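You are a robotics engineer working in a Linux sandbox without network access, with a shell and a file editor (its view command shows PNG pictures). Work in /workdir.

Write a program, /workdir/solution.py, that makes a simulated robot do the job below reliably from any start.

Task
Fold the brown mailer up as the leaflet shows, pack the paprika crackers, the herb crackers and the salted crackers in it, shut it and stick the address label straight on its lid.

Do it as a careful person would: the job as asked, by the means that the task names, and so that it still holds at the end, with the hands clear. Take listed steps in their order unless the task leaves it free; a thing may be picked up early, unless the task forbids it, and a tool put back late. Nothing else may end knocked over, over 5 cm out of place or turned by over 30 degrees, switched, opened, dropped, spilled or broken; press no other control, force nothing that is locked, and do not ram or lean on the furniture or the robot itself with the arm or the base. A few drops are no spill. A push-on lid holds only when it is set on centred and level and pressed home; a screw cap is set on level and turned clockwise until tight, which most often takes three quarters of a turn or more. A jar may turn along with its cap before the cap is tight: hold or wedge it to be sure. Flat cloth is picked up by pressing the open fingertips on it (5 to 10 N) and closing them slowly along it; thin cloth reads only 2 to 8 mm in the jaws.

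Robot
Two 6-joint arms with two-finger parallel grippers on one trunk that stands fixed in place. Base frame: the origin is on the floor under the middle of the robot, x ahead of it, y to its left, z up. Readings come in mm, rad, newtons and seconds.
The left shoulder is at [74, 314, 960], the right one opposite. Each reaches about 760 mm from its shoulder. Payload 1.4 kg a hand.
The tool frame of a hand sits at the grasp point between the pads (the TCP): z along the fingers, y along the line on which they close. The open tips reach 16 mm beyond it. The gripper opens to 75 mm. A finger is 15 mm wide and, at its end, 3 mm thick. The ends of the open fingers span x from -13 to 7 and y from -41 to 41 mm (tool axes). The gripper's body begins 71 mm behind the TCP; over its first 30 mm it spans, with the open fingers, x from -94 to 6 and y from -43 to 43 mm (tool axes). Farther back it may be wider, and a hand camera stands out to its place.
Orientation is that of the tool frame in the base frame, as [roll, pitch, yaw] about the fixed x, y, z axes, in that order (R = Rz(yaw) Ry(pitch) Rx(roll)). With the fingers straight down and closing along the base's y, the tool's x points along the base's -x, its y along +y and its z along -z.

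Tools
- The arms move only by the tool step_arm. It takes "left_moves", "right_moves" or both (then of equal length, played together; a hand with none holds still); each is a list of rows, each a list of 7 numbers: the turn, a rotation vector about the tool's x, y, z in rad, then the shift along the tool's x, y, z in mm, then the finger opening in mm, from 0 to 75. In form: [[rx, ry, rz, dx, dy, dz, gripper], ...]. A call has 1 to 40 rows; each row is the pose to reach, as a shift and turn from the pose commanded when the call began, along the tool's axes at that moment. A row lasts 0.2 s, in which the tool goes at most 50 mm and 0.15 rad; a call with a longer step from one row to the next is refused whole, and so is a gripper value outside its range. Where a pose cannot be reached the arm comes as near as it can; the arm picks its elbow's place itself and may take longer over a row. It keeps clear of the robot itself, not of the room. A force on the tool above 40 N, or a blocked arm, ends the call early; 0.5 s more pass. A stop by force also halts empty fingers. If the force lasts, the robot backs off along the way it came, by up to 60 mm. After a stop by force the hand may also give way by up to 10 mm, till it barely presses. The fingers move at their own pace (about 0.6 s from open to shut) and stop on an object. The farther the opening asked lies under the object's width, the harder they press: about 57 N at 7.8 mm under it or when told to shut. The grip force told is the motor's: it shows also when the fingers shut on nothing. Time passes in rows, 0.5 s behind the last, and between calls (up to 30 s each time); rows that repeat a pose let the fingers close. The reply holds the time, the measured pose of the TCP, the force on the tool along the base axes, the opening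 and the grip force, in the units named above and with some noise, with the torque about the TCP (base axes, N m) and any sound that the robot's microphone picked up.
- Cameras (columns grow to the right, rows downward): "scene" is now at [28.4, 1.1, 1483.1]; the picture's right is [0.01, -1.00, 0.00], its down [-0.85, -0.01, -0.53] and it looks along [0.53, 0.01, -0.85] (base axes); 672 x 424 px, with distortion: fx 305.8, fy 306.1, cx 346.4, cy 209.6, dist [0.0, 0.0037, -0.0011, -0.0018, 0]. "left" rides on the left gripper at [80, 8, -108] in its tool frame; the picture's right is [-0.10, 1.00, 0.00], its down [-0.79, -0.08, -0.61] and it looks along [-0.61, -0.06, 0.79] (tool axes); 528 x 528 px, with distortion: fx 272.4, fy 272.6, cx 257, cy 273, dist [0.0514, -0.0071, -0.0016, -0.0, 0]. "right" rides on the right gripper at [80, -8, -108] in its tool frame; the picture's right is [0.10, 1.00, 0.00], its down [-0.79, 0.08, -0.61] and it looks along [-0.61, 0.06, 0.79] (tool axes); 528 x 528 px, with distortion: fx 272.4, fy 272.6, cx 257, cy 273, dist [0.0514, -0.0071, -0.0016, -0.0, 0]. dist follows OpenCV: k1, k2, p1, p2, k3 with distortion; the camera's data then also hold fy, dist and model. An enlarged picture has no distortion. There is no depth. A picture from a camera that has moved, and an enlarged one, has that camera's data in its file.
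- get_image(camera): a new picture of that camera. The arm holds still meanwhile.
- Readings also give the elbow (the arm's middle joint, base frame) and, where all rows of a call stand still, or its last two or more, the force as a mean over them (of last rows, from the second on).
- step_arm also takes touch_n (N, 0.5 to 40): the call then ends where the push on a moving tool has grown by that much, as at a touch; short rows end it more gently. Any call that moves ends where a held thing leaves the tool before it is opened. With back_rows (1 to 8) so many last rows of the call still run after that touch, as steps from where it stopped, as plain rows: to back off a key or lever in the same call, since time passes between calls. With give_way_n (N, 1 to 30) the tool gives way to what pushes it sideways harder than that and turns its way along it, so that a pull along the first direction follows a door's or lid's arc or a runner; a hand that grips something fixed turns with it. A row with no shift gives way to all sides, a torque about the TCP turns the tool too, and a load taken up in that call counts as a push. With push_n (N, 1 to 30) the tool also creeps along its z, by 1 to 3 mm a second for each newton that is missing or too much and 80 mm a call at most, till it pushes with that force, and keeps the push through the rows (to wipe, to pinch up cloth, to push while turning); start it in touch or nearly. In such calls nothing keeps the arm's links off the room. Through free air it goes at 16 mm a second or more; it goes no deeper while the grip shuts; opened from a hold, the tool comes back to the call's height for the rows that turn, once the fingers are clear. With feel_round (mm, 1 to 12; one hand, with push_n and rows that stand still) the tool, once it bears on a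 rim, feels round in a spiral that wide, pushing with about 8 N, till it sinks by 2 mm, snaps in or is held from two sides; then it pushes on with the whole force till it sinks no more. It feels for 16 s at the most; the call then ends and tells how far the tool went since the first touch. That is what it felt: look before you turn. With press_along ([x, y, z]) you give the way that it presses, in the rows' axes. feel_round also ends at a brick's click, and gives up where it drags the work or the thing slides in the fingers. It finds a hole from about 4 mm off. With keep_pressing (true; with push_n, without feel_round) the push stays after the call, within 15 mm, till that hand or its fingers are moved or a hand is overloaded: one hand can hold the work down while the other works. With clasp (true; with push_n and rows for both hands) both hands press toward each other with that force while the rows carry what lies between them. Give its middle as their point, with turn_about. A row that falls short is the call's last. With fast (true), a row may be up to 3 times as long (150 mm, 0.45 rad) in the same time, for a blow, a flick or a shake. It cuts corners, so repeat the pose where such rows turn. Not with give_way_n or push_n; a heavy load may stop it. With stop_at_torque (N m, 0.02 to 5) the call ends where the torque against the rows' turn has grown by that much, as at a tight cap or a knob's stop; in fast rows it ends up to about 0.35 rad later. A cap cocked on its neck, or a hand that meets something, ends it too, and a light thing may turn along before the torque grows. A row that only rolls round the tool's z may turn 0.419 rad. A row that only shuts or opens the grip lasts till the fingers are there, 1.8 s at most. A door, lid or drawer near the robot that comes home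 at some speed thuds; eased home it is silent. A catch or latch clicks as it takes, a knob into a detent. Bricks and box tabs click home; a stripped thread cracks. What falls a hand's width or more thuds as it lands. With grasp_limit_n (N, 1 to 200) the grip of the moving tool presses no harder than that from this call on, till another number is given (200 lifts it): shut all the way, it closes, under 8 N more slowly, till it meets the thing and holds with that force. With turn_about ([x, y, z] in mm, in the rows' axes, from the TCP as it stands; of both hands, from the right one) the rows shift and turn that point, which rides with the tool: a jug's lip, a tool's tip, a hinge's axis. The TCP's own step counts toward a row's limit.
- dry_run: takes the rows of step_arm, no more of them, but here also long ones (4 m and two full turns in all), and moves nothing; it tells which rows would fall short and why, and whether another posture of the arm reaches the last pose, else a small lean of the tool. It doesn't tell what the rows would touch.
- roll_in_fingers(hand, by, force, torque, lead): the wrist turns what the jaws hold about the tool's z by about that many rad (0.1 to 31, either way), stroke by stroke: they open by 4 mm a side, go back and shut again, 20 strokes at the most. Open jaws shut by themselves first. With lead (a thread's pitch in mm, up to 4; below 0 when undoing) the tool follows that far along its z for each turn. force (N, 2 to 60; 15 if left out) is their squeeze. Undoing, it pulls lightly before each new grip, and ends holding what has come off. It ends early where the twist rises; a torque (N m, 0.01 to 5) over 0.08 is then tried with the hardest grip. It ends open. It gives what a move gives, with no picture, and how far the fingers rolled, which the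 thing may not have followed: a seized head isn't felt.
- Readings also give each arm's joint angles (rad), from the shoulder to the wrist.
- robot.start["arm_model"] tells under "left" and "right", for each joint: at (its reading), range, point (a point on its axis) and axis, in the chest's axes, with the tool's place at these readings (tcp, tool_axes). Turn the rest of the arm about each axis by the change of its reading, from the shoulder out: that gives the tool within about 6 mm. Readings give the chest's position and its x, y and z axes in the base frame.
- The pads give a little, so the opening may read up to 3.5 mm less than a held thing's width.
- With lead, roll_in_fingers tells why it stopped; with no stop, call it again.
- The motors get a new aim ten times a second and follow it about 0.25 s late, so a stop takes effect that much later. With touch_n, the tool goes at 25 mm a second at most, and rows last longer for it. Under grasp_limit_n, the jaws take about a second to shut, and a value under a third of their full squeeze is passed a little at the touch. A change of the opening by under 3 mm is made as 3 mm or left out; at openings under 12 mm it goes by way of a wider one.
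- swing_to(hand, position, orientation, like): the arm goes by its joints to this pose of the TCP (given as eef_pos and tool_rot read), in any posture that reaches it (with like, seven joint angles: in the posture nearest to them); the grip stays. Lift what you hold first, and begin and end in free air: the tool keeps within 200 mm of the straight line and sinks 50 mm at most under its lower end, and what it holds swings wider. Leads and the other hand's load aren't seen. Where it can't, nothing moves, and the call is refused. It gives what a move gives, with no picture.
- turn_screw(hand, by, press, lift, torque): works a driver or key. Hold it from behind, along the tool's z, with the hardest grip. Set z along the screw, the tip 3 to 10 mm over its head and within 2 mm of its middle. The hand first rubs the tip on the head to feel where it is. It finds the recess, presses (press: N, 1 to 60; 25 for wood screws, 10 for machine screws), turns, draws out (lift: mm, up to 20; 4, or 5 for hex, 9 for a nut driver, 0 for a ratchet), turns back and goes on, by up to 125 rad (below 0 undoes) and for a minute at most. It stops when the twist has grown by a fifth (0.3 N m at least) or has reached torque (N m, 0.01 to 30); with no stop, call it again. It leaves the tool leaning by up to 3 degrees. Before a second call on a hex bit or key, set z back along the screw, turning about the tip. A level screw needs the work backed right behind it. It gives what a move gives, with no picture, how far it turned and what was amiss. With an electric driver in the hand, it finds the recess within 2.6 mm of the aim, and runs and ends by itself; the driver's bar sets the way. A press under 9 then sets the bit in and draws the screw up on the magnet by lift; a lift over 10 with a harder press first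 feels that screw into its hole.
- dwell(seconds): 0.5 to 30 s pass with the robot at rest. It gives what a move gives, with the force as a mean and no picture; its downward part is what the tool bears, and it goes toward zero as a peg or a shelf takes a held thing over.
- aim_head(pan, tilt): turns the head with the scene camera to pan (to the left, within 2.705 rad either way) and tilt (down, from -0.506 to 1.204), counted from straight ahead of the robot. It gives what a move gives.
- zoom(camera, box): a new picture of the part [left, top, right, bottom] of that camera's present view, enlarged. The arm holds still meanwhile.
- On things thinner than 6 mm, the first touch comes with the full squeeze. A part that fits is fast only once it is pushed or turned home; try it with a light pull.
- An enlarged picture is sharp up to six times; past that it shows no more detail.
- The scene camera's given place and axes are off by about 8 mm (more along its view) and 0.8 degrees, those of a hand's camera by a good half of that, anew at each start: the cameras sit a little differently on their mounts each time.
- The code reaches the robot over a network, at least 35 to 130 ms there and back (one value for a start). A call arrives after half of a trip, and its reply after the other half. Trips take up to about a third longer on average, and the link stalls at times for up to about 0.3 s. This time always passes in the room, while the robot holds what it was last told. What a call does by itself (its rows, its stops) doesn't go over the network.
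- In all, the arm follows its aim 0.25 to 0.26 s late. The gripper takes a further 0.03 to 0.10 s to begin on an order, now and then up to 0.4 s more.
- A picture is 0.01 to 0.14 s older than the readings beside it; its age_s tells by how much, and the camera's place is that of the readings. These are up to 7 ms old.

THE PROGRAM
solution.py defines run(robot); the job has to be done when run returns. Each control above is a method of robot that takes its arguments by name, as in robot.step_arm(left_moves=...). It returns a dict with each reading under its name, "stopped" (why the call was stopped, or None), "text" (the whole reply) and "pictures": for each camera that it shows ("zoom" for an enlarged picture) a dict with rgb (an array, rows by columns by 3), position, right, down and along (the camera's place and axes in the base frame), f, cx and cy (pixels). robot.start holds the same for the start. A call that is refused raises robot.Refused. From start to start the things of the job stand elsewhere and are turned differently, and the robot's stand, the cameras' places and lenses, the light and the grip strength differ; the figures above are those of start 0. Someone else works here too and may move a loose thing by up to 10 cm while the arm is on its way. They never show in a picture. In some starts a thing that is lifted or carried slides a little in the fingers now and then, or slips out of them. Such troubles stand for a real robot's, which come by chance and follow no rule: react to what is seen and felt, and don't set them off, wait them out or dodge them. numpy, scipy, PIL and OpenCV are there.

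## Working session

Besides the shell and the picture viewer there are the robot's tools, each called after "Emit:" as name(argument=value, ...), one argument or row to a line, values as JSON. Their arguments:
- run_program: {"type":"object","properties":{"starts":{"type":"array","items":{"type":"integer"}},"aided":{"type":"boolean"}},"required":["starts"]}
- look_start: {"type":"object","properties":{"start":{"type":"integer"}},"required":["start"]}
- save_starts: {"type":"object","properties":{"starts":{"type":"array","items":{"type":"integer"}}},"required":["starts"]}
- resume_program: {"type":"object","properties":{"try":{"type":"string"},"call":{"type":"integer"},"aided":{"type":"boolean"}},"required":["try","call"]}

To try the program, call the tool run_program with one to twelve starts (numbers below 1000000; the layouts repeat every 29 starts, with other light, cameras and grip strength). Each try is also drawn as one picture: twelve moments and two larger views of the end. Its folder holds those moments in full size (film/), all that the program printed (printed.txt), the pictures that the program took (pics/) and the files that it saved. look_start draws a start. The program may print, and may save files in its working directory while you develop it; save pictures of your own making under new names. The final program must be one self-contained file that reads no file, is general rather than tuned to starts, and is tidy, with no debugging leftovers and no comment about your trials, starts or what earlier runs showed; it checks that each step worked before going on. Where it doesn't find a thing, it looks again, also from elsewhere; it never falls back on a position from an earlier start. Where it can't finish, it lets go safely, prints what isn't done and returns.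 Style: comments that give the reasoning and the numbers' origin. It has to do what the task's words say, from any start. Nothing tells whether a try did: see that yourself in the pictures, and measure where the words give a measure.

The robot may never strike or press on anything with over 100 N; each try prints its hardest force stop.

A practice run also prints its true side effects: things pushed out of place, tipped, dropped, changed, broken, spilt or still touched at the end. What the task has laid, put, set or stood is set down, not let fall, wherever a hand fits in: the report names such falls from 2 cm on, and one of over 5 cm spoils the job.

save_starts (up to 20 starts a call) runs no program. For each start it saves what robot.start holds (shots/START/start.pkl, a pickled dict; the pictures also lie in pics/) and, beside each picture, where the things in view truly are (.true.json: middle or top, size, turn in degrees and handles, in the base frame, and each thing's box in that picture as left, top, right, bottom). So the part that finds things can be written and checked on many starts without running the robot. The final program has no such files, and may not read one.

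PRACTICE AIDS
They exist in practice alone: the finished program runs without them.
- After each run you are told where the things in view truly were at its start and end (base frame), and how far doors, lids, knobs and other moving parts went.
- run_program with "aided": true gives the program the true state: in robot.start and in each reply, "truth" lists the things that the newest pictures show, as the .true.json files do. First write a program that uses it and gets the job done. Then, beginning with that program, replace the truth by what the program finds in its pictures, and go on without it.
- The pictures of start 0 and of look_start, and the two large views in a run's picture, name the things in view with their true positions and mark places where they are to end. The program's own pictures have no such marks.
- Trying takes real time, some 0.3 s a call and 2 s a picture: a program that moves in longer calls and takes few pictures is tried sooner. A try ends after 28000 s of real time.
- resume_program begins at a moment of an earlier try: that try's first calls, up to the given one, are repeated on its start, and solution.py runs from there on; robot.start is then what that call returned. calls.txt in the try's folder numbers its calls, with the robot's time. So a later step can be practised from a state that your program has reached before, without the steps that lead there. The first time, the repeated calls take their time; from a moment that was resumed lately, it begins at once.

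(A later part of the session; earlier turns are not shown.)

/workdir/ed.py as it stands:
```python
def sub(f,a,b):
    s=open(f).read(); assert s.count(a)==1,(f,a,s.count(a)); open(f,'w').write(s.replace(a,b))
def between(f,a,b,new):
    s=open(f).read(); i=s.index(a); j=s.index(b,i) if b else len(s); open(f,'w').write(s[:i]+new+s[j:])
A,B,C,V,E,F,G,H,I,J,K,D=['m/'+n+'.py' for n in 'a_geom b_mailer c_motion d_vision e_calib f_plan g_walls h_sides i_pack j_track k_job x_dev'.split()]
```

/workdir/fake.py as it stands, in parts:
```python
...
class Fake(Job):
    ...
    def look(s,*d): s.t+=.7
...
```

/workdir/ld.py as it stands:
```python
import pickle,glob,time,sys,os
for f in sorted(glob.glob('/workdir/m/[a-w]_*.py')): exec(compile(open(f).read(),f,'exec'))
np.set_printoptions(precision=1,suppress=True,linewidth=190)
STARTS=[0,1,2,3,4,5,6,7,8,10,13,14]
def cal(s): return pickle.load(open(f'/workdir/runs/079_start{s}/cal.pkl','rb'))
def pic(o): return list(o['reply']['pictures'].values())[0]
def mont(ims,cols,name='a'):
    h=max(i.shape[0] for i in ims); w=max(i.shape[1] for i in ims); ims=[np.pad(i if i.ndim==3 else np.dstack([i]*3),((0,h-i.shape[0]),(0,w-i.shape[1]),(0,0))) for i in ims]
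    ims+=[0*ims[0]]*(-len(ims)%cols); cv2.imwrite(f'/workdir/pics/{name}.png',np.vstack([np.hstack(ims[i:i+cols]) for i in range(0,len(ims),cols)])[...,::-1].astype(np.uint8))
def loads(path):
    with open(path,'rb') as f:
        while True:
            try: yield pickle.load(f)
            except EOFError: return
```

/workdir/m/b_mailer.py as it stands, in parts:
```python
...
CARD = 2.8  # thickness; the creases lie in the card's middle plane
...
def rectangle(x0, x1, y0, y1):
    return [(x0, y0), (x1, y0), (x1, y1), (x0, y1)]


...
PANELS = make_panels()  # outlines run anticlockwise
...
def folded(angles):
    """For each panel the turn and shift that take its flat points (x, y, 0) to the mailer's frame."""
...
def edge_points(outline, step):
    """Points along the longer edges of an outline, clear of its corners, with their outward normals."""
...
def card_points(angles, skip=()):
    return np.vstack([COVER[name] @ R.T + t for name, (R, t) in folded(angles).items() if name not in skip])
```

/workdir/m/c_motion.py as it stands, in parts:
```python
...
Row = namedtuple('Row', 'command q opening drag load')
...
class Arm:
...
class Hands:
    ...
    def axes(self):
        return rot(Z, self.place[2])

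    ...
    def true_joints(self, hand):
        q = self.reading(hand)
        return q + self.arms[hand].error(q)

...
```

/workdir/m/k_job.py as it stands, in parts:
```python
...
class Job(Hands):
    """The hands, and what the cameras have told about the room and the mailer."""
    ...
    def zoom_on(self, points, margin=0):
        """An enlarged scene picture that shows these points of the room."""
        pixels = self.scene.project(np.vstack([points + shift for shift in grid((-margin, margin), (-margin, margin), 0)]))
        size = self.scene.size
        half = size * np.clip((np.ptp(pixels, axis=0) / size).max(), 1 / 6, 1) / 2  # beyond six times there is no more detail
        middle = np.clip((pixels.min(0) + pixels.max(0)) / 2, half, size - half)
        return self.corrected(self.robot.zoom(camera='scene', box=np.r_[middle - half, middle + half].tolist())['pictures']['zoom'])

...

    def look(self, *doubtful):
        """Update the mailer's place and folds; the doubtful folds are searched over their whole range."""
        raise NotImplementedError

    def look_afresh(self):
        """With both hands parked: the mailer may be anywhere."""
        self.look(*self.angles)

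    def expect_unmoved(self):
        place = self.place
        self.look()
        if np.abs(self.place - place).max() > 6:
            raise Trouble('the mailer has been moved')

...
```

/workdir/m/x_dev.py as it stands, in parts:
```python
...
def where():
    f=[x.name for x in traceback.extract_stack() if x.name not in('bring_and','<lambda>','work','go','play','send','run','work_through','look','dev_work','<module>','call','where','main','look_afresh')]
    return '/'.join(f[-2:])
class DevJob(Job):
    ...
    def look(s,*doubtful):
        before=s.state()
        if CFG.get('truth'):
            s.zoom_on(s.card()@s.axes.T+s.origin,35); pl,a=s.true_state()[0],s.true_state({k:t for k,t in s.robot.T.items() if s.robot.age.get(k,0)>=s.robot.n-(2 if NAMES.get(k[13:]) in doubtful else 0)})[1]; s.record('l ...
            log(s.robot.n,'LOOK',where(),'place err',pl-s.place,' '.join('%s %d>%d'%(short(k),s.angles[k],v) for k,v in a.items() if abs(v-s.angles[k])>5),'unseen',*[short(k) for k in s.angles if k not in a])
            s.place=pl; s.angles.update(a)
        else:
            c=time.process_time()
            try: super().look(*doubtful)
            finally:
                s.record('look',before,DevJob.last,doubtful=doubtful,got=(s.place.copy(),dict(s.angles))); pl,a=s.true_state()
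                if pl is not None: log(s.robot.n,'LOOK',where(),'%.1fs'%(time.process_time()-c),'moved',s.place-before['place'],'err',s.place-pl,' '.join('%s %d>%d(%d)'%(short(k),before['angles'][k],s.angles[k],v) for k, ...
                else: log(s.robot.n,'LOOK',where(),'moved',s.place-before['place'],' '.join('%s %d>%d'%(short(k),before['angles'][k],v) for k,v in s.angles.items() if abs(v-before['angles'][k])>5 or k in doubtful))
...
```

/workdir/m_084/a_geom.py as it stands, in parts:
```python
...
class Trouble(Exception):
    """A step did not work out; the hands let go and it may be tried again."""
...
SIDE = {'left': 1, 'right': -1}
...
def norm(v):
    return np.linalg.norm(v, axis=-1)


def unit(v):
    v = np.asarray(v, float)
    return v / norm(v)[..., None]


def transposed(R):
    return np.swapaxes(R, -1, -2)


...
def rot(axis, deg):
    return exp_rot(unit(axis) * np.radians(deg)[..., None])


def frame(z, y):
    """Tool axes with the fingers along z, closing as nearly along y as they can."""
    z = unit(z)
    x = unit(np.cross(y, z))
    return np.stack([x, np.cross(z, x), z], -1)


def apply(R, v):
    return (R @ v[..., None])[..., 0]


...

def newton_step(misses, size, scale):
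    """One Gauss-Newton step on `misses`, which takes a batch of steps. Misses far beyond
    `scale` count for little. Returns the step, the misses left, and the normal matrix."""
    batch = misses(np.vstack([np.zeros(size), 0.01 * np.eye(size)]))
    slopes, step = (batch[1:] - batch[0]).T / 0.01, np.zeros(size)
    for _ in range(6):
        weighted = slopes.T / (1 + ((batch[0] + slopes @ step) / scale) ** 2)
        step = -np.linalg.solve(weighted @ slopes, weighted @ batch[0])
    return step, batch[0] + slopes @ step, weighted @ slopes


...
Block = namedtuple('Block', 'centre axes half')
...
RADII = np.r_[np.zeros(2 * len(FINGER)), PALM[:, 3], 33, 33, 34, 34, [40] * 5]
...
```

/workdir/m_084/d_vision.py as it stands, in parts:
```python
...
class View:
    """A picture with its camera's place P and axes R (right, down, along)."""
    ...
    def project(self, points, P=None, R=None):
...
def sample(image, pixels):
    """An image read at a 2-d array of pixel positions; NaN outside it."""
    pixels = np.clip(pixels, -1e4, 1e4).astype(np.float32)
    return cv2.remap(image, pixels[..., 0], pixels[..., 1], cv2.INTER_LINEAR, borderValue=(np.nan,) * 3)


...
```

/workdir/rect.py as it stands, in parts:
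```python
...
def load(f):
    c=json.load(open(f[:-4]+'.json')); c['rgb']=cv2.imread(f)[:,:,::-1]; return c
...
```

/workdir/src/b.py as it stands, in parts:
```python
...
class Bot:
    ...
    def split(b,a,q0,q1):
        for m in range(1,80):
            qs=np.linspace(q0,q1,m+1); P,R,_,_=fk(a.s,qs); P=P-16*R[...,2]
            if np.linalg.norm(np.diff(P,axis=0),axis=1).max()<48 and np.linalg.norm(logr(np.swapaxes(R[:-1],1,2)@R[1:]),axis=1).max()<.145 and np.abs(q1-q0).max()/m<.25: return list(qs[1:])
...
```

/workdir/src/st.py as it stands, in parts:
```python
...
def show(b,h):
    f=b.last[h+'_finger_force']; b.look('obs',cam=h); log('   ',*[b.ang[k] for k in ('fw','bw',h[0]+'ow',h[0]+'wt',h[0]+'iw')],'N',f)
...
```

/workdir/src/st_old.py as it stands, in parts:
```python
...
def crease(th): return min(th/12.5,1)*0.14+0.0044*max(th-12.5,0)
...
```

```bash
cd /workdir; cat > m/j_track.py <<'E'
# ------------------------------------------------------------------ following the mailer

# A state of the mailer is its place (x, y, turn) followed by the angles of its panels.
ORDER = list(PANELS)
PARENT = [ORDER.index(panel.parent or 'base') for panel in PANELS.values()]
OUTLINES = [np.pad(panel.outline, ((0, 0), (0, 1))) for panel in PANELS.values()]
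PANEL_MAP = np.full((600, 600), -1, np.int8)  # which panel lies at each millimetre of the blank, counted from -300
for index, outline in enumerate(OUTLINES):
    cv2.fillPoly(PANEL_MAP, [np.round(outline[:, 1::-1] + 300).astype(np.int32)], index)


def panel_at(points):
    cells = np.clip(points + 300.5, 0, 599).astype(np.int16)
    return PANEL_MAP[cells[..., 0], cells[..., 1]]


def make_rims():
    """Points on the panels' edges: the point, its outward normal, its panel, and whether it lies on a crease."""
    rims = []
    for index, panel in enumerate(PANELS.values()):
        for P, out in zip(*edge_points(panel.outline, 6)):
            beyond = panel_at(P + 1.5 * out)
            if index and (beyond <= index or PARENT[beyond] != index):  # a crease belongs to the outer panel
                rims.append((P, out, index, beyond == PARENT[index]))
    return [np.array(column) for column in zip(*rims)]


EDGE, EDGE_NORMAL, EDGE_PANEL, ON_CREASE = make_rims()


def hanging_on(index):
    """A panel and all that turn with it."""
    found = [index]
    for k in range(index + 1, len(ORDER)):
        found += [k] * (PARENT[k] in found)
    return found


class Sight:
    """A picture of the scene camera's, and how well states of the mailer fit it."""

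    def __init__(self, view, hands):
        self.view, self.table_z = view, hands.table_z
        logs = view.logs()
        # The table is the brightest thing; the card's red exceeds its blue by 0.65 more than the table's does.
        brown, weakest = logs[..., 0] - logs[..., 2], logs.min(-1)
        card = np.clip((brown - np.median(brown[weakest > np.percentile(weakest, 80)]) - 0.36) / 0.2, -1, 1)
        # Nothing is known where an arm may hide the card, or where the shelf under the table has its colour.
        arms = np.zeros(card.shape, np.uint8)
        for hand, arm in hands.arms.items():
            balls = arm.balls(hands.true_joints(hand), hands.width(hand))
            depths = (balls - view.P) @ view.R[:, 2]
            for pixel, radius in zip(view.project(balls), (RADII + 22) * view.focal[0] / depths):
                cv2.circle(arms, tuple(np.clip(pixel, -9999, 9999).astype(int).tolist()), int(radius), 1, -1)
        hidden = cv2.morphologyEx(arms * (card < 0), cv2.MORPH_OPEN, np.ones((4, 4)))
        hidden = cv2.dilate(hidden, np.ones((7, 7)))
        floor = np.array(rectangle(hands.edge_x - 150, hands.edge_x - 5, -700, 700))
        below = cv2.fillPoly(np.zeros_like(arms), [view.project(np.c_[floor, [self.table_z] * 4]).astype(np.int32)], 1)
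        self.card = np.where(hidden | below, np.nan, card).astype(np.float32)
        self.coarse = cv2.resize(np.nan_to_num(self.card), None, fx=0.25, fy=0.25, interpolation=cv2.INTER_AREA)
        # The squared slopes of the brightness tell how much of an edge there is in any direction.
        dy, dx = np.gradient(logs.mean(-1))
        self.slopes = cv2.GaussianBlur(np.dstack([dx * dx, 2 * dx * dy, dy * dy]), (0, 0), 1.0)
        self.slopes[np.isnan(self.card)] = np.nan

    def poses(self, states):
        """Turn and shift of each panel in the room, for each of the states."""
        poses = folded(dict(zip(ORDER, states.T[3:]))).values()
        turn = rot(Z, states[:, 2])[:, None]
        origin = np.c_[states[:, :2], np.full(len(states), self.table_z)][:, None]
        return turn @ np.stack([R for R, _ in poses], 1), origin + apply(turn, np.stack([t for _, t in poses], 1))

    def edges(self, states, chosen):
        """Of the chosen edge points: pixel, normal, how far the card's thickness reaches, length (all in pixels),
        and what lies just beyond them: nothing (0), more card (1), or card in front (2)."""
        R, t = self.poses(states)
        Re, view = R[:, EDGE_PANEL[chosen]], self.view
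        P = apply(Re, EDGE[chosen]) + t[:, EDGE_PANEL[chosen]]
        pixels, outward = view.project(P), apply(Re, EDGE_NORMAL[chosen])
        along = view.project(P + np.cross(Re[..., 2], outward)) - pixels
        out = unit(along[..., ::-1] * [-1, 1] + 1e-9)
        out *= np.sign(((view.project(P + outward) - pixels) * out).sum(-1) + 1e-9)[..., None]
        scale = view.focal[0] / ((P - view.P) @ view.R[:, 2])
        thick = CARD / 2 * np.where(ON_CREASE[chosen], scale, np.abs(((view.project(P + Re[..., 2]) - pixels) * out).sum(-1)))
        # Follow the line of sight that passes 4 mm outside the edge, in each panel's own frame.
        ray = (P + 4 * out @ view.R[:, :2].T - view.P).astype(np.float32)[:, None] @ R.astype(np.float32)
        eye = ((view.P - t)[..., None, :] @ R).astype(np.float32)
        share = -eye[..., 2] / (ray[..., 2] + 1e-6)
        met = panel_at(eye[..., :2] + share[..., None] * ray[..., :2]) == np.arange(len(ORDER))[:, None]
        nearest = np.where(met, share, 9).min(1)
        return pixels, out, thick, 6 * norm(along), (nearest < 9) + 1 * (nearest < 0.992)

    def evidence(self, pixels, out, thick, beyond, width):
        """From 0 to 1: an outline shows as the end of the card's colour, an edge over more card as any sharp line."""
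        inside, outside = (sample(self.card, pixels + (thick + k)[..., None] * out) for k in (-width, width))
        squares = np.stack([out[..., 0] ** 2, out[..., 0] * out[..., 1], out[..., 1] ** 2], -1)
        sharp = np.sqrt(np.abs((sample(self.slopes, pixels) * squares).sum(-1)))
        return np.select([beyond == 0, beyond == 1], [(inside - outside) / 2, sharp / (sharp + 0.05)], np.nan)

    def silhouettes(self, states):
        R, t = self.poses(states)
        corners = [np.round(self.view.project(outline @ transposed(R[:, k]) + t[:, k, None]) * 4 - 6).astype(np.int32)
                   for k, outline in enumerate(OUTLINES)]
        masks = np.zeros((len(states),) + self.coarse.shape, np.uint8)
        for k, mask in enumerate(masks):
            for outline in corners:
                cv2.fillPoly(mask, [outline[k]], 1, shift=4)
        return masks

    def scores(self, states, panels):
        """Card-coloured area that the states cover, plus the length of these panels' edges that show."""
        chosen = np.isin(EDGE_PANEL, panels)
        pixels, out, thick, length, beyond = self.edges(states, chosen)
        shown = np.nan_to_num(self.evidence(pixels, out, thick, beyond, 3) - np.where(ON_CREASE[chosen], 0.25, 0.4))
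        return (self.silhouettes(states) * self.coarse).sum((1, 2)) * AREA + (shown * length).sum(1)

    def scan(self, state, name, angles, belief):
        """The best of these angles for one panel; of two that fit alike, the one nearer to the belief."""
        index = ORDER.index(name)
        states = np.tile(state, (len(angles), 1))
        states[:, 3 + index] = angles
        return states[np.argmax(self.scores(states, hanging_on(index)) - 12 * np.minimum(1, np.abs(angles - belief) / 25))]

    def refine(self, state, spread, reaches=(9, 6, 4, 3)):
        """Pull the visible edges onto those found near them; `spread` is how far each value may be off."""
        start = state
        for reach in reaches:
            pixels, out, thick, length, beyond = (value[0] for value in self.edges(state[None], slice(None)))
            steps = np.arange(-reach - 1, reach + 1.01, 0.5)
            seen = self.evidence(pixels[:, None] + steps[:, None] * out[:, None], out[:, None], thick[:, None],
                                 beyond[:, None], 1.5)
            best = np.argmax(np.nan_to_num(seen) * np.exp(-0.5 * (steps / reach / 1.5) ** 2), 1)
            peak = seen[np.arange(len(seen)), best]
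            found = (peak > np.where(ON_CREASE, 0.3, 0.4)) & (np.abs(steps[best]) <= reach)
            near = np.maximum(0, np.nan_to_num(seen - 0.8 * peak[:, None])) * (np.abs(steps - steps[best, None]) <= 3)
            target = (pixels + out * ((near @ steps) / (near.sum(1) + 1e-9))[:, None])[found]
            weight = np.where(beyond == 0, 1, np.where(ON_CREASE, 0.3, 0.6))[found]

            def misses(x):
                R, t = self.poses(state + x)
                there = self.view.project(apply(R[:, EDGE_PANEL[found]], EDGE[found]) + t[:, EDGE_PANEL[found]])
                return np.c_[((there - target) * out[found]).sum(-1) * weight, PRIOR * (state + x - start) / spread]
            state = state + newton_step(misses, len(state), reach / 3, len(state))[0]
        return state

    def share_seen(self, state):
        """How much of the outline that is in view lies on the card's edge."""
        pixels, out, thick, length, beyond = self.edges(state[None], slice(None))
        seen = self.evidence(pixels, out, thick, beyond, 3)
        counted = (beyond == 0) & np.isfinite(seen)
        return length[counted & (seen > 0.4)].sum() / (length[counted].sum() + 30)

    def search(self, state, turns):
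        """The place at which this shape covers the most card, from far off."""
        states = np.tile(state, (len(turns), 1))
        states[:, 2] += turns
        height, width = self.coarse.shape
        image = np.pad(self.coarse, ((height // 2,) * 2, (width // 2,) * 2))
        peaks = [cv2.minMaxLoc(cv2.matchTemplate(image, mask.astype(np.float32), cv2.TM_CCORR))
                 for mask in self.silhouettes(states)]
        best = max(range(len(turns)), key=lambda k: peaks[k][1])
        P, view = np.r_[state[:2], self.table_z + 20], self.view
        pixel = view.project(P) + 4 * np.subtract(peaks[best][3], (width // 2, height // 2))
        ray = view.R @ np.r_[(pixel - view.middle) / view.focal, 1]
        return np.r_[(view.P + ray * (P[2] - view.P[2]) / ray[2])[:2], states[best, 2:]]


AREA, PRIOR = 0.6, 5.0
E
python3 - <<'E'
from ed import *
sub(A,'''def newton_step(misses, size, scale):
    """One Gauss-Newton step on `misses`, which takes a batch of steps. Misses far beyond
    `scale` count for little. Returns the step, the misses left, and the normal matrix."""''','''def newton_step(misses, size, scale, firm=0):
    """One Gauss-Newton step on `misses`, which takes a batch of steps. Misses far beyond `scale` count
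    for little, but for the last `firm` ones. Returns the step, the misses left, and the normal matrix."""''')
sub(A,'''    for _ in range(6):
        weighted = slopes.T / (1 + ((batch[0] + slopes @ step) / scale) ** 2)''','''    scale = np.r_[np.full(len(slopes) - firm, scale), np.full(firm, np.inf)]
    for _ in range(6):
        weighted = slopes.T / (1 + ((batch[0] + slopes @ step) / scale) ** 2)''')
E
cat > tr.py <<'E'
exec(open('/workdir/ld.py').read())
class R0: Refused=KeyError
def mkjob(r):
    j=Job.__new__(Job); d=pickle.loads(pickle.dumps(r['state'])); j.arms={h:Arm(s) for h,s in SIDE.items()}
    for h,a in d.pop('arms').items(): j.arms[h].__dict__.update(a,row=Row(*a['row']))
    j.things={k:Block(*b) for k,b in d.pop('things').items()}; d.pop('scene'); j.__dict__.update(d); j.angles={'base':0,**j.angles}
    v=View.__new__(View); v.__dict__.update(r['view']); return j,v
def truth(r,j):
    a={**j.angles,**r['true'][1]}; return np.r_[r['true'][0],[a[k] for k in ORDER]]
def belief(j): return np.r_[j.place,[j.angles[k] for k in ORDER]]
def draw(s,st,txt=''):
    im=s.view.rgb.copy(); im[np.isnan(s.card)]//=2; im=cv2.resize(im,None,fx=1,fy=1)
    p,out,th,ln,b=(v[0] for v in s.edges(st[None],slice(None)))
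    for q,k,c in zip(p+out*(th*(b==0))[:,None],b,ON_CREASE):
        if k<2: cv2.circle(im,tuple(np.round(q*4).astype(int).tolist()),5,(255,0,0) if k==0 else (0,255,255) if c else (0,255,0),-1,cv2.LINE_AA,2)
    cv2.putText(im,txt,(5,15),0,0.5,(0,0,255),2); return im
def short(k): return ''.join(w[0] for w in k.split()) if ' ' in k else k[0].upper() if k!='base' else 'P'
def recs(f): return [r for r in loads(f'/workdir/runs/{f}/data.pkl') if r['kind']=='look' and r['true'][0] is not None]
E
cat > t15.py <<'E'
exec(open('tr.py').read())
ims=[]
for f,idx in (('084_start13',(5,9,19)),('084_start5',(29,33,36))):
    R=recs(f)
    for i in idx:
        r=R[i]; j,v=mkjob(r); c=time.process_time(); s=Sight(v,j); c1=time.process_time(); st=s.refine(truth(r,j),np.r_[6,6,3,.01,[6]*16]); print('%.2f %.2f'%(c1-c,time.process_time()-c1),st-truth(r,j),s.share_seen(st))
        ims.append(draw(s,truth(r,j),f"{r['n']} {r['where']}"))
mont(ims,3)
E
python3 t15.py
```

```text
0.10 0.08 [ 2.3  0.6 -1.3  0.   0.1 -1.1 -0.8 -0.  -0.8  0.3  0.3  0.4  0.6  0.  -0.   0.   0.  -0.   0.   0.5] 0.9492587766184066
0.07 0.08 [ 1.6  0.4 -0.6  0.  -0.6 -0.3  0.2  0.6  0.3  0.2 -1.7  0.4  0.4  0.9 -0.5 -0.2 -0.8 -0.1  0.2 -0.2] 0.9793909823144098
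0.07 0.06 [ 1.3  1.2  0.1  0.  -0.1  9.9  2.2 -0.7 -0.9  0.3 -8.4 -1.4 -1.  -0.6  0.   0.9 -0.6 -0.2 -0.2  0. ] 0.91243413316704
0.09 0.08 [ 1.4  0.6 -0.   0.   1.  -0.1 -0.1  0.3 -1.9 -4.6  1.  -0.8 -0.9  0.2  1.8  2.2 -0.4  1.2  1.2  0.3] 0.8978096104618896
0.09 0.08 [ 2.3 -0.3  0.4  0.  -0.4  0.7 -1.3  2.7  0.  -0.   0.7 -0.3 -0.3 -0.2  1.3  0.7  0.9 -0.  -0.  -0.2] 0.8152962157985684
0.08 0.07 [ 1.5 -0.4  0.3  0.  -0.7  1.2 -1.  -0.1  1.2  0.9 -0.7 -0.1 -0.3 -0.2  1.5  0.8  1.2  0.2  0.1 -1.7] 0.933404777992875
```

View /workdir/pics/a.png

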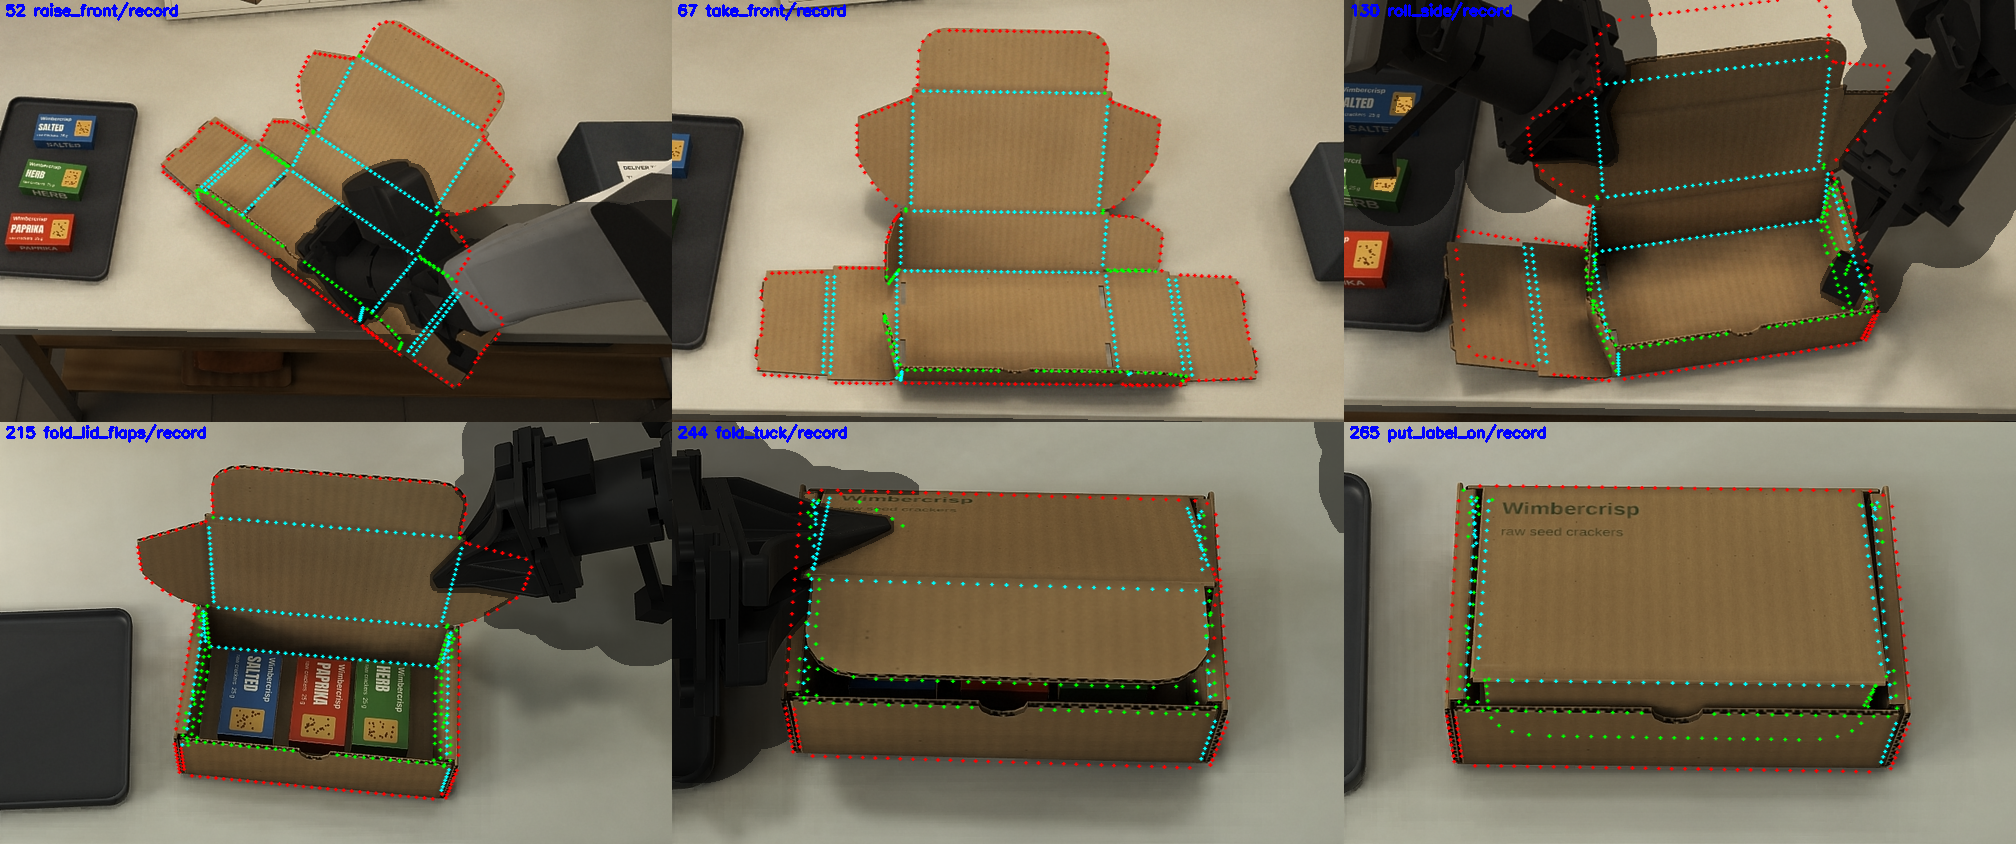

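```bash
cd /workdir; cat f1.txt | head -60; python3 - <<'E'
from ed import *
sub(J,"passes 4 mm outside","passes 2.5 mm outside"); sub(J,"P + 4 * out","P + 2.5 * out"); sub(J,"0.992","0.9965")
between(J,"    def scan(","    def refine(",'''    def scan(self, state, name, belief, trust):
        """Try one panel at all its angles; to leave the believed one, it has to score more by `trust`."""
        index = ORDER.index(name)
        angles = np.r_[state[3 + index], np.arange(*FOLDS[name.split()[-1]])]
        states = np.tile(state, (len(angles), 1))
        states[:, 3 + index] = angles
        return states[np.argmax(self.scores(states, hanging_on(index)) - trust * np.minimum(1, np.abs(angles - belief) / 25))]

    def fit(self, state, trust):
        """`trust` tells for the panels that can move how much their believed angle counts."""
        belief = dict(zip(ORDER, state[3:]))
        spread = np.r_[8, 8, 4, [6 if name in trust else 1 for name in ORDER]]
        for _ in range(2):
            state = self.refine(state, spread, (9, 5))
            for name in trust:
                state = self.scan(state, name, belief[name], trust[name])
        return self.refine(state, spread, (6, 4, 3))

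''')
sub(J,"reaches=(9, 6, 4, 3)","reaches")
sub(J,"def panel_at(",'''# From, to and step of the angles at which panels are sought; a step moves their far end by some 5 mm.
FOLDS = {'base': (0, 50, 1.5), 'front': (0, 106, 4), 'back': (0, 95, 1.5), 'lid': (-10, 93, 2), 'tuck': (-10, 116, 4),
         'ear': (0, 111, 4), 'outer': (0, 95, 3), 'top': (0, 95, 5), 'inner': (0, 111, 5), 'wing': (-15, 176, 5)}


def panel_at(''')
sub(J,"-1, np.int8)  # which panel lies at each millimetre of the blank, counted from -300\n","-1, np.int8)  # which panel lies at each millimetre of the blank, counted from -300\n")
sub(J,"astype(np.int32)], index)\n\n\n","astype(np.int32)], index)\n")
between(K,"    def look(self","    def look_afresh",'''    def look(self, *doubtful):
        """Update the mailer's place and folds; the doubtful folds may well be other than thought."""
        fixed = {'base'} | {name for name in PANELS for side in self.rolled
                            if name in ('front', 'back') or name.startswith(side) and 'wing' not in name}
        trust = {name: 12 if name in doubtful else 60 for name in PANELS if name not in fixed or name == 'base' in doubtful}
        state = np.r_[self.place, list(self.angles.values())]
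        sight = Sight(self.zoom_on(self.card() @ self.axes.T + self.origin, 35), self)
        state = sight.fit(state, trust)
        self.share = sight.share_seen(state)
        self.place = state[:3]
        self.angles.update(zip(PANELS, state[3:]))

''')
E
cat > ev.py <<'E'
exec(open('/workdir/tr.py').read())
out=[]
for f in sys.argv[2:]:
    for r in recs(f):
        j,v=mkjob(r); j.zoom_on=lambda *a: v; b=belief(j); c=time.process_time()
        try: j.look(*[d for d in r['doubtful'] if len(r['doubtful'])<10 or d!='base'])
        except Trouble as t: j.share=-1
        fresh=[k for k in ORDER if k in r['true'][1] and max([n for t,n in r['age'].items() if t[13:]==FULL.get(k)] or [0])>=r['n']-1]
        out.append(dict(f=f,n=r['n'],where=r['where'].split('/')[0],b=b,got=belief(j),true=truth(r,j),fresh=fresh,share=j.share,cpu=time.process_time()-c,doubtful=r['doubtful']))
pickle.dump(out,open(sys.argv[1],'wb'))
E
cat >> tr.py <<'E'
FULL={'front':'front wall','back':'back wall','lid':'lid','tuck':'tuck flap'}
for _h in SIDE: FULL.update({f'{_h} {b}':f'{_h} {a}' for a,b in (('outer wall','outer'),('wall top','top'),('inner wall','inner'),('front ear','front ear'),('back ear','back ear'),('lid wing','wing'))})
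E
cat > rep.py <<'E'
exec(open('/workdir/tr.py').read())
O=sum([pickle.load(open(f,'rb')) for f in glob.glob('/tmp/ev_*.pkl')],[]); TH=float(os.environ.get('TH',7)); by={}
for o in O:
    e=o['got']-o['true']; e[:2]=e[:2]@rot(Z,o['true'][2])[:2,:2]; by.setdefault(o['where'],[]).append(np.r_[e[:3],o['share'],o['cpu']])
    bad=['%s %d>%d(%d)'%(short(k),o['b'][3+i],o['got'][3+i],o['true'][3+i]) for i,k in enumerate(ORDER) if k in o['fresh'] and abs(e[3+i])>TH]
    jump=['%s %d>%d?%d'%(short(k),o['b'][3+i],o['got'][3+i],o['true'][3+i]) for i,k in enumerate(ORDER) if k not in o['fresh'] and abs(e[3+i])>12 and abs(o['got'][3+i]-o['b'][3+i])>10]
    if bad or jump or norm(e[:2])>4 or abs(e[2])>2.2 or o['share']<.7: print(o['f'][1:].replace('_start','.'),o['n'],o['where'],e[:3],'%.2f'%o['share'],*bad,*jump)
if os.environ.get('S'):
  for k,v in by.items(): v=np.array(v); print('%-16s'%k,len(v),np.median(v[:,:3],0),v[:,:3].std(0),'share %.2f min %.2f cpu %.1f'%(np.median(v[:,3]),v[:,3].min(),v[:,4].mean()))
E
cat > ev.sh <<'E'
export OMP_NUM_THREADS=1; rm -f /tmp/ev_*.pkl
python3 ev.py /tmp/ev_a.pkl ${A:-084_start0 084_start5} & python3 ev.py /tmp/ev_b.pkl ${B:-084_start4 084_start13}; wait; python3 rep.py
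E
time S=1 bash ev.sh
```

```text
84.4 130 roll_side [ 1.1 -1.3 -0.1] 0.94 rw 12>11(3) ro 37>22?37
84.4 136 roll_second [1.6 0.4 0.5] 0.95 ro 37>19?37
84.4 229 fold_tuck [1.6 0.4 0.4] 0.94 rw 103>102(90)
84.4 252 recover [  5.7 -21.6 -22.5] 0.05 T 61>90(58) lw 103>45(103) L 54>76?32
84.4 263 shut [-24.2  -0.   -1.7] 0.24 L 90>16(33) T 89>84(45) lw 103>95(103) rw 90>114(90)
84.4 274 shut [ 0.4 -0.9  0.3] 0.98 rw 90>48?90
84.13 130 roll_side [ 2.2  0.6 -0.1] 0.92 lw 14>13(2)
84.13 236 fold_tuck [2.4 1.3 0.5] 0.94 T 35>45(26) rw 103>102(90)
84.13 256 shut [ 2.   1.1 -0. ] 0.96 lw 103>85(103) L 90>56?91 T 89>16?88
84.0 76 fold_ears [23.6  3.6 -0.3] 0.50 F 84>46(88) lbe 76>51(24)
84.0 144 roll_second [1.1 0.8 0.1] 0.92 ro 38>21?34
84.0 243 fold_tuck [ 1.4 -0.8  0.1] 0.91 T 34>54(29) rw 103>101(90)
84.0 269 shut [0.8 0.3 0.1] 0.97 lw 103>84(103) rw 90>60(90)
84.5 150 roll_second [ 2.1 -0.6 -0. ] 0.97 lo 37>24?37
84.5 227 fold_wing [ 0.3  0.2 -0.3] 0.91 lt 90>89(80)
84.5 232 fold_lid_flaps [ 1.2  0.6 -0.1] 0.95 li 90>90(98)
84.5 244 fold_tuck [1.8 0.2 0.4] 0.94 rw 103>102(90)
84.5 264 shut [1.3 0.8 0.4] 0.97 rw 90>74(90) L 90>58?80 T 89>17?97 lw 103>85?104
raise_back       12 [ 1.   0.3 -0. ] [0.3 0.3 0.3] share 0.96 min 0.91 cpu 0.8
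expect_unmoved   4 [ 1.   0.4 -0. ] [0.5 0.3 0. ] share 0.97 min 0.97 cpu 0.8
crease_back      4 [ 0.9  0.3 -0.3] [0.3 0.3 0.2] share 0.93 min 0.92 cpu 0.8
raise_front      4 [ 1. -0.  0.] [0.4 1.2 0.7] share 0.95 min 0.95 cpu 0.8
fold_ears        27 [ 0.8  0.3 -0.1] [4.3 0.8 0.4] share 0.95 min 0.50 cpu 0.8
take_front       8 [ 0.4 -0.1 -0.1] [0.5 0.3 0.2] share 0.92 min 0.90 cpu 0.7
lift_flap        8 [ 0.9  0.1 -0.1] [1.1 0.5 0.4] share 0.91 min 0.85 cpu 0.6
raise_flap       8 [ 0.7 -0.  -0.1] [0.5 0.8 0.5] share 0.89 min 0.85 cpu 0.6
roll_first       4 [ 1.3  0.4 -0.1] [0.6 0.2 0.2] share 0.92 min 0.86 cpu 0.6
roll_side        4 [ 1.4  0.5 -0.1] [0.5 0.8 0.1] share 0.93 min 0.92 cpu 0.4
roll_second      4 [1.8 0.3 0.1] [0.4 0.5 0.2] share 0.96 min 0.92 cpu 0.4
pack_one         14 [ 1.2  0.5 -0. ] [0.3 0.4 0.4] share 0.96 min 0.95 cpu 0.3
check_packed     12 [1.1 0.5 0. ] [0.4 0.5 0.5] share 0.96 min 0.95 cpu 0.3
hold_lid         4 [1.1 0.3 0. ] [0.4 0.5 0.5] share 0.96 min 0.96 cpu 0.3
fold_lid_flaps   8 [ 1.1  0.4 -0.1] [0.5 0.5 0.3] share 0.95 min 0.92 cpu 0.3
fold_wing        8 [ 0.8  0.3 -0.2] [0.7 0.5 0.4] share 0.95 min 0.90 cpu 0.3
fold_tuck        4 [1.7 0.3 0.4] [0.4 0.8 0.1] share 0.94 min 0.91 cpu 0.3
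prepare_lid      4 [ 0.4  0.1 -0.4] [0.5 0.2 0.1] share 0.92 min 0.91 cpu 0.3
recover          2 [  3.1 -10.8 -11. ] [ 2.5 10.8 11.5] share 0.49 min 0.05 cpu 0.4
shut             5 [0.8 0.3 0.1] [10.1  0.7  0.8] share 0.97 min 0.24 cpu 0.3
put_label_on     4 [1.3 0.4 0.2] [0.7 0.6 0.2] share 0.97 min 0.96 cpu 0.3
real	1m2.488s
user	1m18.297s
sys	0m2.487s
```

```bash
cd /workdir; python3 - <<'E'
from ed import *
between(J,"    def scores(","    def fit(",'''    def scores(self, states, panels=None):
        """Card-coloured area that the states cover, plus the length of these panels' edges that show.
        If all panels count, edges that fall on one line share what that line is worth."""
        chosen = slice(None) if panels is None else np.isin(EDGE_PANEL, panels)
        pixels, out, thick, length, beyond = self.edges(states, chosen)
        shown = self.evidence(pixels, out, thick, beyond, 3) - np.where(ON_CREASE[chosen], 0.25, 0.4)
        if panels is None:
            apart = pixels[:, None] - pixels[:, :, None]
            across = np.abs((apart * out[:, :, None]).sum(-1))
            same = (across < 5) & (norm(apart) ** 2 - across ** 2 < length[:, None] ** 2 / 4) & (shown > 0)[:, None]
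            shown /= np.maximum(1, (same & (np.abs(out @ transposed(out)) > 0.9)).sum(-1) * (shown > 0))
        return (self.silhouettes(states) * self.coarse).sum((1, 2)) * AREA + np.nansum(shown * length, 1)

    def scan(self, state, name, belief, trust):
        """Try one panel at all its angles; to leave the believed one, it has to score more by `trust`."""
        index = ORDER.index(name)
        angles = np.r_[state[3 + index], np.arange(*FOLDS[name.split()[-1]])]
        states = np.tile(state, (len(angles), 1))
        states[:, 3 + index] = angles
        doubt = trust * np.minimum(1, np.abs(angles - belief) / 25)
        rough = self.scores(states, hanging_on(index)) - doubt
        peaks = (rough > rough[0]) & (rough >= np.roll(rough, 1)) & (rough >= np.roll(rough, -1))
        best = [0] + [k for k in np.argsort(-rough) if peaks[k]][:3]
        return states[best[np.argmax(self.scores(states[best]) - doubt[best])]] if peaks.any() else state

''')
between(J,"    def search(","AREA, PRIOR",'''    def search(self, state, name, angles):
        """From far off: the three best states that any place and these angles of one panel give."""
        height, width = self.coarse.shape
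        image = np.pad(self.coarse, ((height // 2,) * 2, (width // 2,) * 2))
        P, view, found = np.r_[state[:2], self.table_z + 20], self.view, []
        for angle in angles:
            states = state + np.arange(-48, 49, 4)[:, None] * (np.arange(len(state)) == 2)
            states[:, 3 + ORDER.index(name)] = angle
            peaks = [cv2.minMaxLoc(cv2.matchTemplate(image, mask.astype(np.float32), cv2.TM_CCORR))
                     for mask in self.silhouettes(states)]
            best = np.argmax([peak[1] for peak in peaks])
            pixel = view.project(P) + 4 * np.subtract(peaks[best][3], (width // 2, height // 2))
            ray = view.R @ np.r_[(pixel - view.middle) / view.focal, 1]
            found.append(np.r_[(view.P + ray * (P[2] - view.P[2]) / ray[2])[:2], states[best, 2:]])
        return np.array(found)


''')
between(K,"    def look(self","    def expect_unmoved",'''    def look(self, *doubtful):
        """Update the mailer's place and folds; the doubtful folds may well be other than thought."""
        fixed = {'base'} | {name for name in PANELS for side in self.rolled
                            if name in ('front', 'back') or name.startswith(side) and 'wing' not in name}
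        trust = {name: TRUST[0] if name in doubtful else TRUST[1] for name in PANELS if name not in fixed or name == 'base' in doubtful}

        def sight_of(state, margin):
            card = card_points(dict(zip(PANELS, state[3:])))
            return Sight(self.zoom_on(card @ rot(Z, state[2]).T + [*state[:2], self.table_z], margin), self)
        belief = np.r_[self.place, list(self.angles.values())]
        sight = sight_of(belief, 35)
        state = sight.fit(belief, trust)
        for margin in (130, 400):
            self.share = sight.share_seen(state)
            if self.share > 0.78:
                break
            wide, name = sight_of(belief, margin), 'lid' if self.rolled else 'back'
            states = wide.search(belief, name, np.r_[self.angles[name], 0:91:10])
            states = wide.search(states[wide.scores(states).argmax()], name, np.r_[self.angles[name], 0:91:10])
            states = np.array([wide.fit(state, trust) for state in states[np.argsort(-wide.scores(states))[:3]]])
            state = states[wide.scores(states).argmax()]
            sight = sight_of(state, 35)
            state = sight.fit(state, trust)
        self.share = sight.share_seen(state)
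        if self.share < 0.6:
            raise Trouble('the mailer is not to be made out')
        self.place = state[:3]
        self.angles.update(zip(PANELS, state[3:]))

    def look_afresh(self):
        self.look(*ORDER[1:])

''')
sub(J,"AREA, PRIOR = 0.6, 5.0","AREA, PRIOR, TRUST = 0.6, 5.0, (12, 60)")
E
time bash ev.sh; cat f1.txt | head -70
```

```text
84.4 130 roll_side [ 1.1 -1.2 -0.1] 0.94 rw 12>11(3) ro 37>22?37
84.4 136 roll_second [1.6 0.5 0.5] 0.95 ro 37>19?37
84.4 229 fold_tuck [1.6 0.4 0.4] 0.94 rw 103>102(90)
84.4 263 shut [ 1.2 -0.8  0.2] 0.95 T 89>60(45)
84.13 130 roll_side [ 2.2  0.6 -0.1] 0.92 lw 14>13(2)
84.13 236 fold_tuck [2.4 1.3 0.5] 0.94 T 35>45(26) rw 103>102(90)
84.13 256 shut [ 2.   1.1 -0. ] 0.96 L 90>56?91 T 89>16?88
84.0 144 roll_second [1.1 0.8 0.1] 0.92 ro 38>21?34
84.0 243 fold_tuck [ 0.8 -0.1  0.1] 0.89 rw 103>101(90)
84.5 150 roll_second [ 2.1 -0.6 -0. ] 0.96 lo 37>24?37
84.5 227 fold_wing [ 0.3  0.2 -0.3] 0.91 lt 90>89(80)
84.5 232 fold_lid_flaps [ 1.2  0.6 -0.1] 0.95 li 90>90(98)
84.5 244 fold_tuck [1.8 0.2 0.4] 0.94 rw 103>102(90)
real	2m32.699s
user	3m15.276s
sys	0m5.084s
```

```bash
cd /workdir; cat > vw.py <<'E'
exec(open('/workdir/tr.py').read())
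ims=[]; O=sum([pickle.load(open(f,'rb')) for f in glob.glob('/tmp/ev_*.pkl')],[])
for a in sys.argv[1:]:
    run,s,n=a.split('.'); f=f'0{run}_start{s}'; r=[r for r in recs(f) if r['n']==int(n)][0]; j,v=mkjob(r); S=Sight(v,j); o=[o for o in O if o['f']==f and o['n']==int(n)][0]
    sc=S.scores(np.array([o['got'],o['true'],np.r_[o['got'][:3],o['true'][3:]],S.refine(o['true'],np.r_[8,8,4,[2]*17],(6,4,3))])); print(a,sc)
    ims+=[draw(S,o['got'],a+' got')]+([draw(S,o['true'],'true')] if os.environ.get('T') else [])
mont(ims,int(os.environ.get('C',3)))
E
python3 vw.py 84.13.256 84.13.236 84.4.263 84.4.136 84.0.144 84.0.76; pgrep -f fake.py; wc f1.txt
```

```text
84.13.256 [5149.  4895.1 5125.3 5225.8]
84.13.236 [4121.2 3317.4 4224.8 4232.8]
84.4.263 [3232.4 3102.7 3211.1 3274.3]
84.4.136 [3305.6 2867.7 3092.7 3063. ]
84.0.144 [2621.5 2424.5 2445.7 2448.8]
84.0.76 [2138.3 2116.1 2134.3 2127.4]
14601
14604
0 0 0 f1.txt
```

View /workdir/pics/a.png

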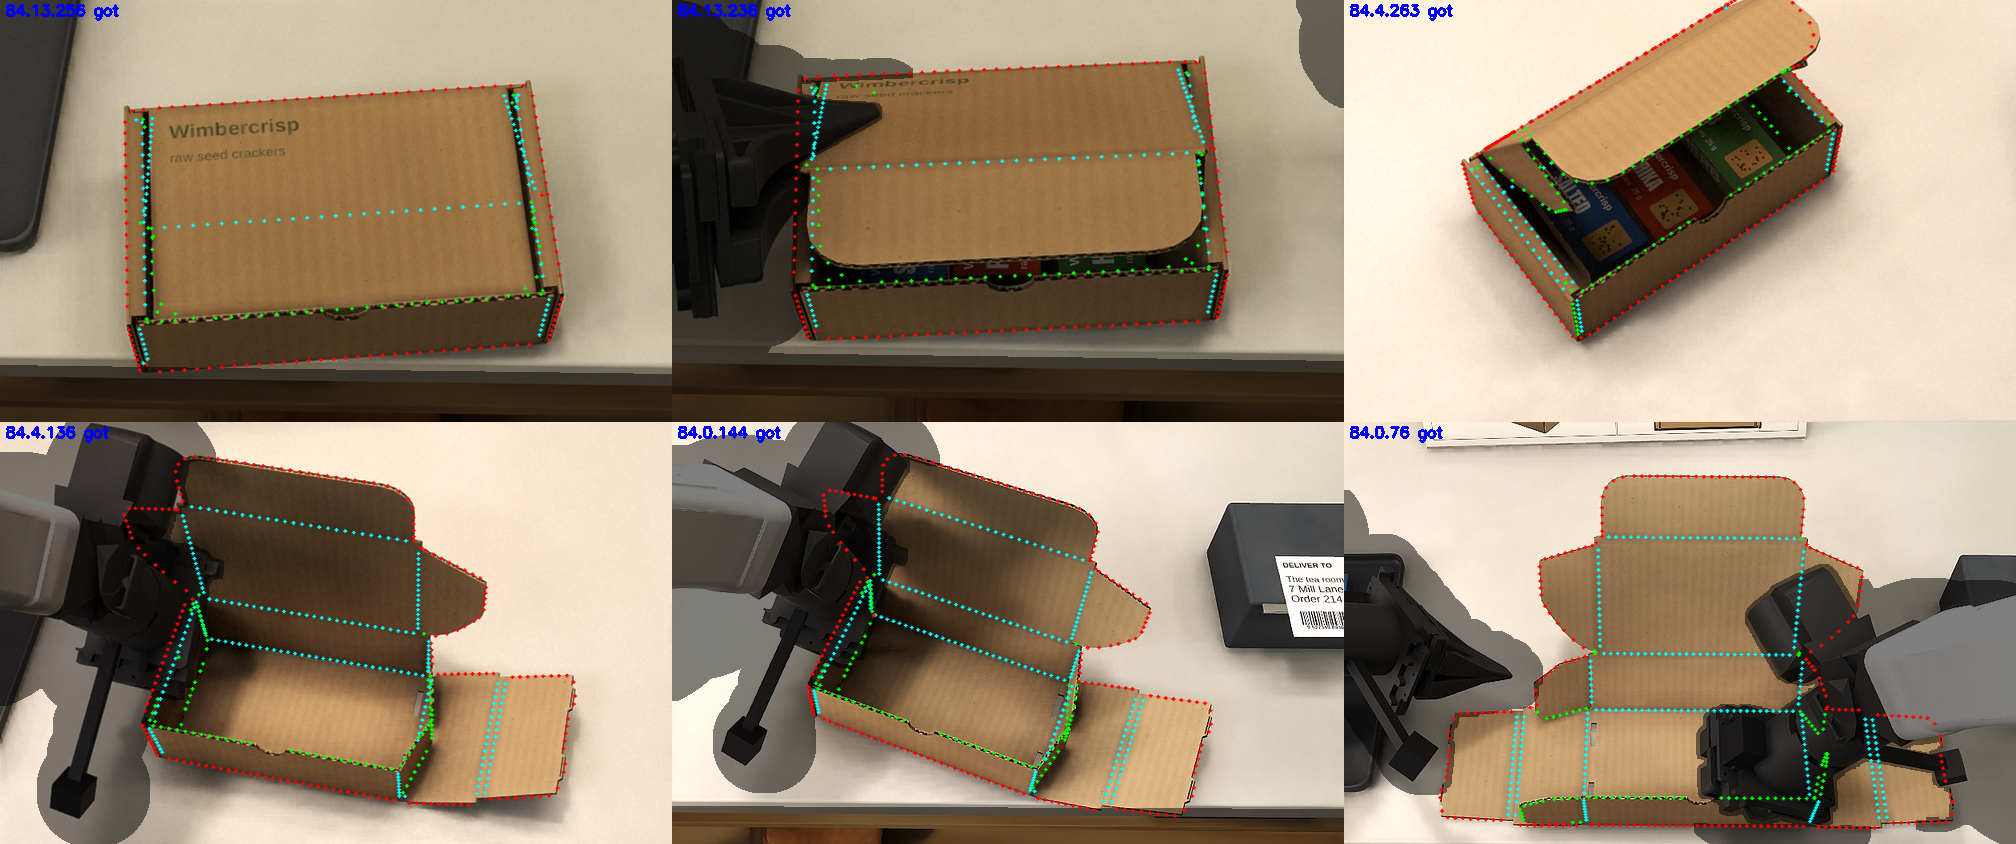

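```bash
cd /workdir; cat > dbg.py <<'E'
exec(open('/workdir/tr.py').read())
_scan=Sight.scan; _ref=Sight.refine
def scan(s,st,name,b,t):
    o=_scan(s,st,name,b,t); i=3+ORDER.index(name)
    if abs(o[i]-st[i])>.1: print('  scan',name,'%.0f>%.0f'%(st[i],o[i]),s.scores(np.array([st,o])))
    return o
def ref(s,st,*a):
    o=_ref(s,st,*a); print('  refine',(o-st)[:3],*['%s %.0f>%.0f'%(short(k),st[3+i],o[3+i]) for i,k in enumerate(ORDER) if abs(o-st)[3+i]>3],s.scores(np.array([st,o]))); return o
Sight.scan=scan; Sight.refine=ref
for a in sys.argv[1:]:
    run,s,n=a.split('.'); f=f'0{run}_start{s}'; r=[r for r in recs(f) if r['n']==int(n)][0]; j,v=mkjob(r); j.zoom_on=lambda *a: v; print(a,'belief-true',(belief(j)-truth(r,j))[:3]); j.look(*r['doubtful'])
E
python3 dbg.py 84.13.256 84.13.236
```

```text
84.13.256 belief-true [13.   4.1  0. ]
  refine [-5.5 -2.4 -0.1] [2966.2 3848.3]
  scan lid 87>60 [3848.3 4062.2]
  scan tuck 89>18 [4062.2 4103.2]
  scan left wing 103>105 [4103.2 4106.7]
  refine [-5.8 -0.5  0.1] L 60>57 [4106.7 5124. ]
  refine [0.1 0.1 0. ] [5124. 5149.]
84.13.236 belief-true [-2. -0. -2.]
  refine [4.1 1.5 2.1] T 35>39 [3215.4 4056.4]
  refine [0.1 0.1 0.3] T 39>43 [4056.4 4095.4]
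  refine [ 0.1 -0.1  0.1] [4095.4 4121.2]
```

```bash
cd /workdir; python3 - <<'E'
from ed import *
between(J,"        peaks = (rough > rough[0])","    def refine(",'''        peaks = (rough >= np.roll(rough, 1)) & (rough >= np.roll(rough, -1)) & (rough > rough[0] - 80)
        best = [0] + [k for k in np.argsort(-rough) if peaks[k] and abs(angles[k] - angles[0]) > 3][:3]
        return states[best[np.argmax(self.scores(states[best]) - doubt[best])]] if best[1:] else state

    def fit(self, belief, trust):
        """`trust` tells for the panels that can move how much their believed angle counts."""
        spread = np.r_[8, 8, 4, [6 if name in trust else 1 for name in ORDER]]
        tried = [self.refine(belief, spread, (20, 12, 6, 3))]
        # Scans at a wrong place mislead, so the second round begins at the believed angles again.
        for afresh in (False, True, False):
            state = before = np.r_[tried[-1][:3], belief[3:]] if afresh else tried[-1]
            for name in trust:
                state = self.scan(state, name, belief[3 + ORDER.index(name)], trust[name])
            if not afresh and (state == before).all():
                break
            tried.append(self.refine(state, spread, (12, 6, 3)))
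        doubt = np.minimum(1, np.abs(tried - belief)[:, 3:] / 25) @ [trust.get(name, 0) for name in ORDER]
        return tried[np.argmax(self.scores(np.array(tried)) - doubt)]

''')
E
time bash ev.sh; cat f1.txt | head -90
```

```text
84.4 130 roll_side [ 0.5 -1.5 -0.3] 0.94 rw 12>12(3)
84.4 136 roll_second [1.  0.2 0. ] 0.97 ro 37>25?37
84.4 229 fold_tuck [1.6 0.5 0.3] 0.91 rw 103>102(90)
84.4 263 shut [ 1.1 -0.7  0.2] 0.95 T 89>60(45)
84.13 130 roll_side [1.2 1.  0.1] 0.92 lw 14>13(2)
84.13 236 fold_tuck [2.2 1.6 0.4] 0.94 rw 103>102(90)
84.0 76 fold_ears [ 0.7  0.7 -0.3] 0.96 lbe 76>31(24)
84.0 92 lift_flap [ 4.  -1.2 -1.1] 0.95
84.0 138 roll_side [ 0.2 -0.2 -0.3] 0.90 rw 12>12(1)
84.0 243 fold_tuck [ 1.  -0.  -0.1] 0.86 rw 103>102(90)
84.5 143 roll_side [ 0.8  0.9 -0.1] 0.91 lw 13>13(4)
84.5 227 fold_wing [ 0.5  0.2 -0.4] 0.91 lt 90>89(80)
84.5 232 fold_lid_flaps [ 1.6  0.4 -0.2] 0.95 li 90>90(98)
84.5 244 fold_tuck [1.9 0.3 0.2] 0.96 rw 103>102(90)
real	2m9.579s
user	2m36.249s
sys	0m11.424s
```

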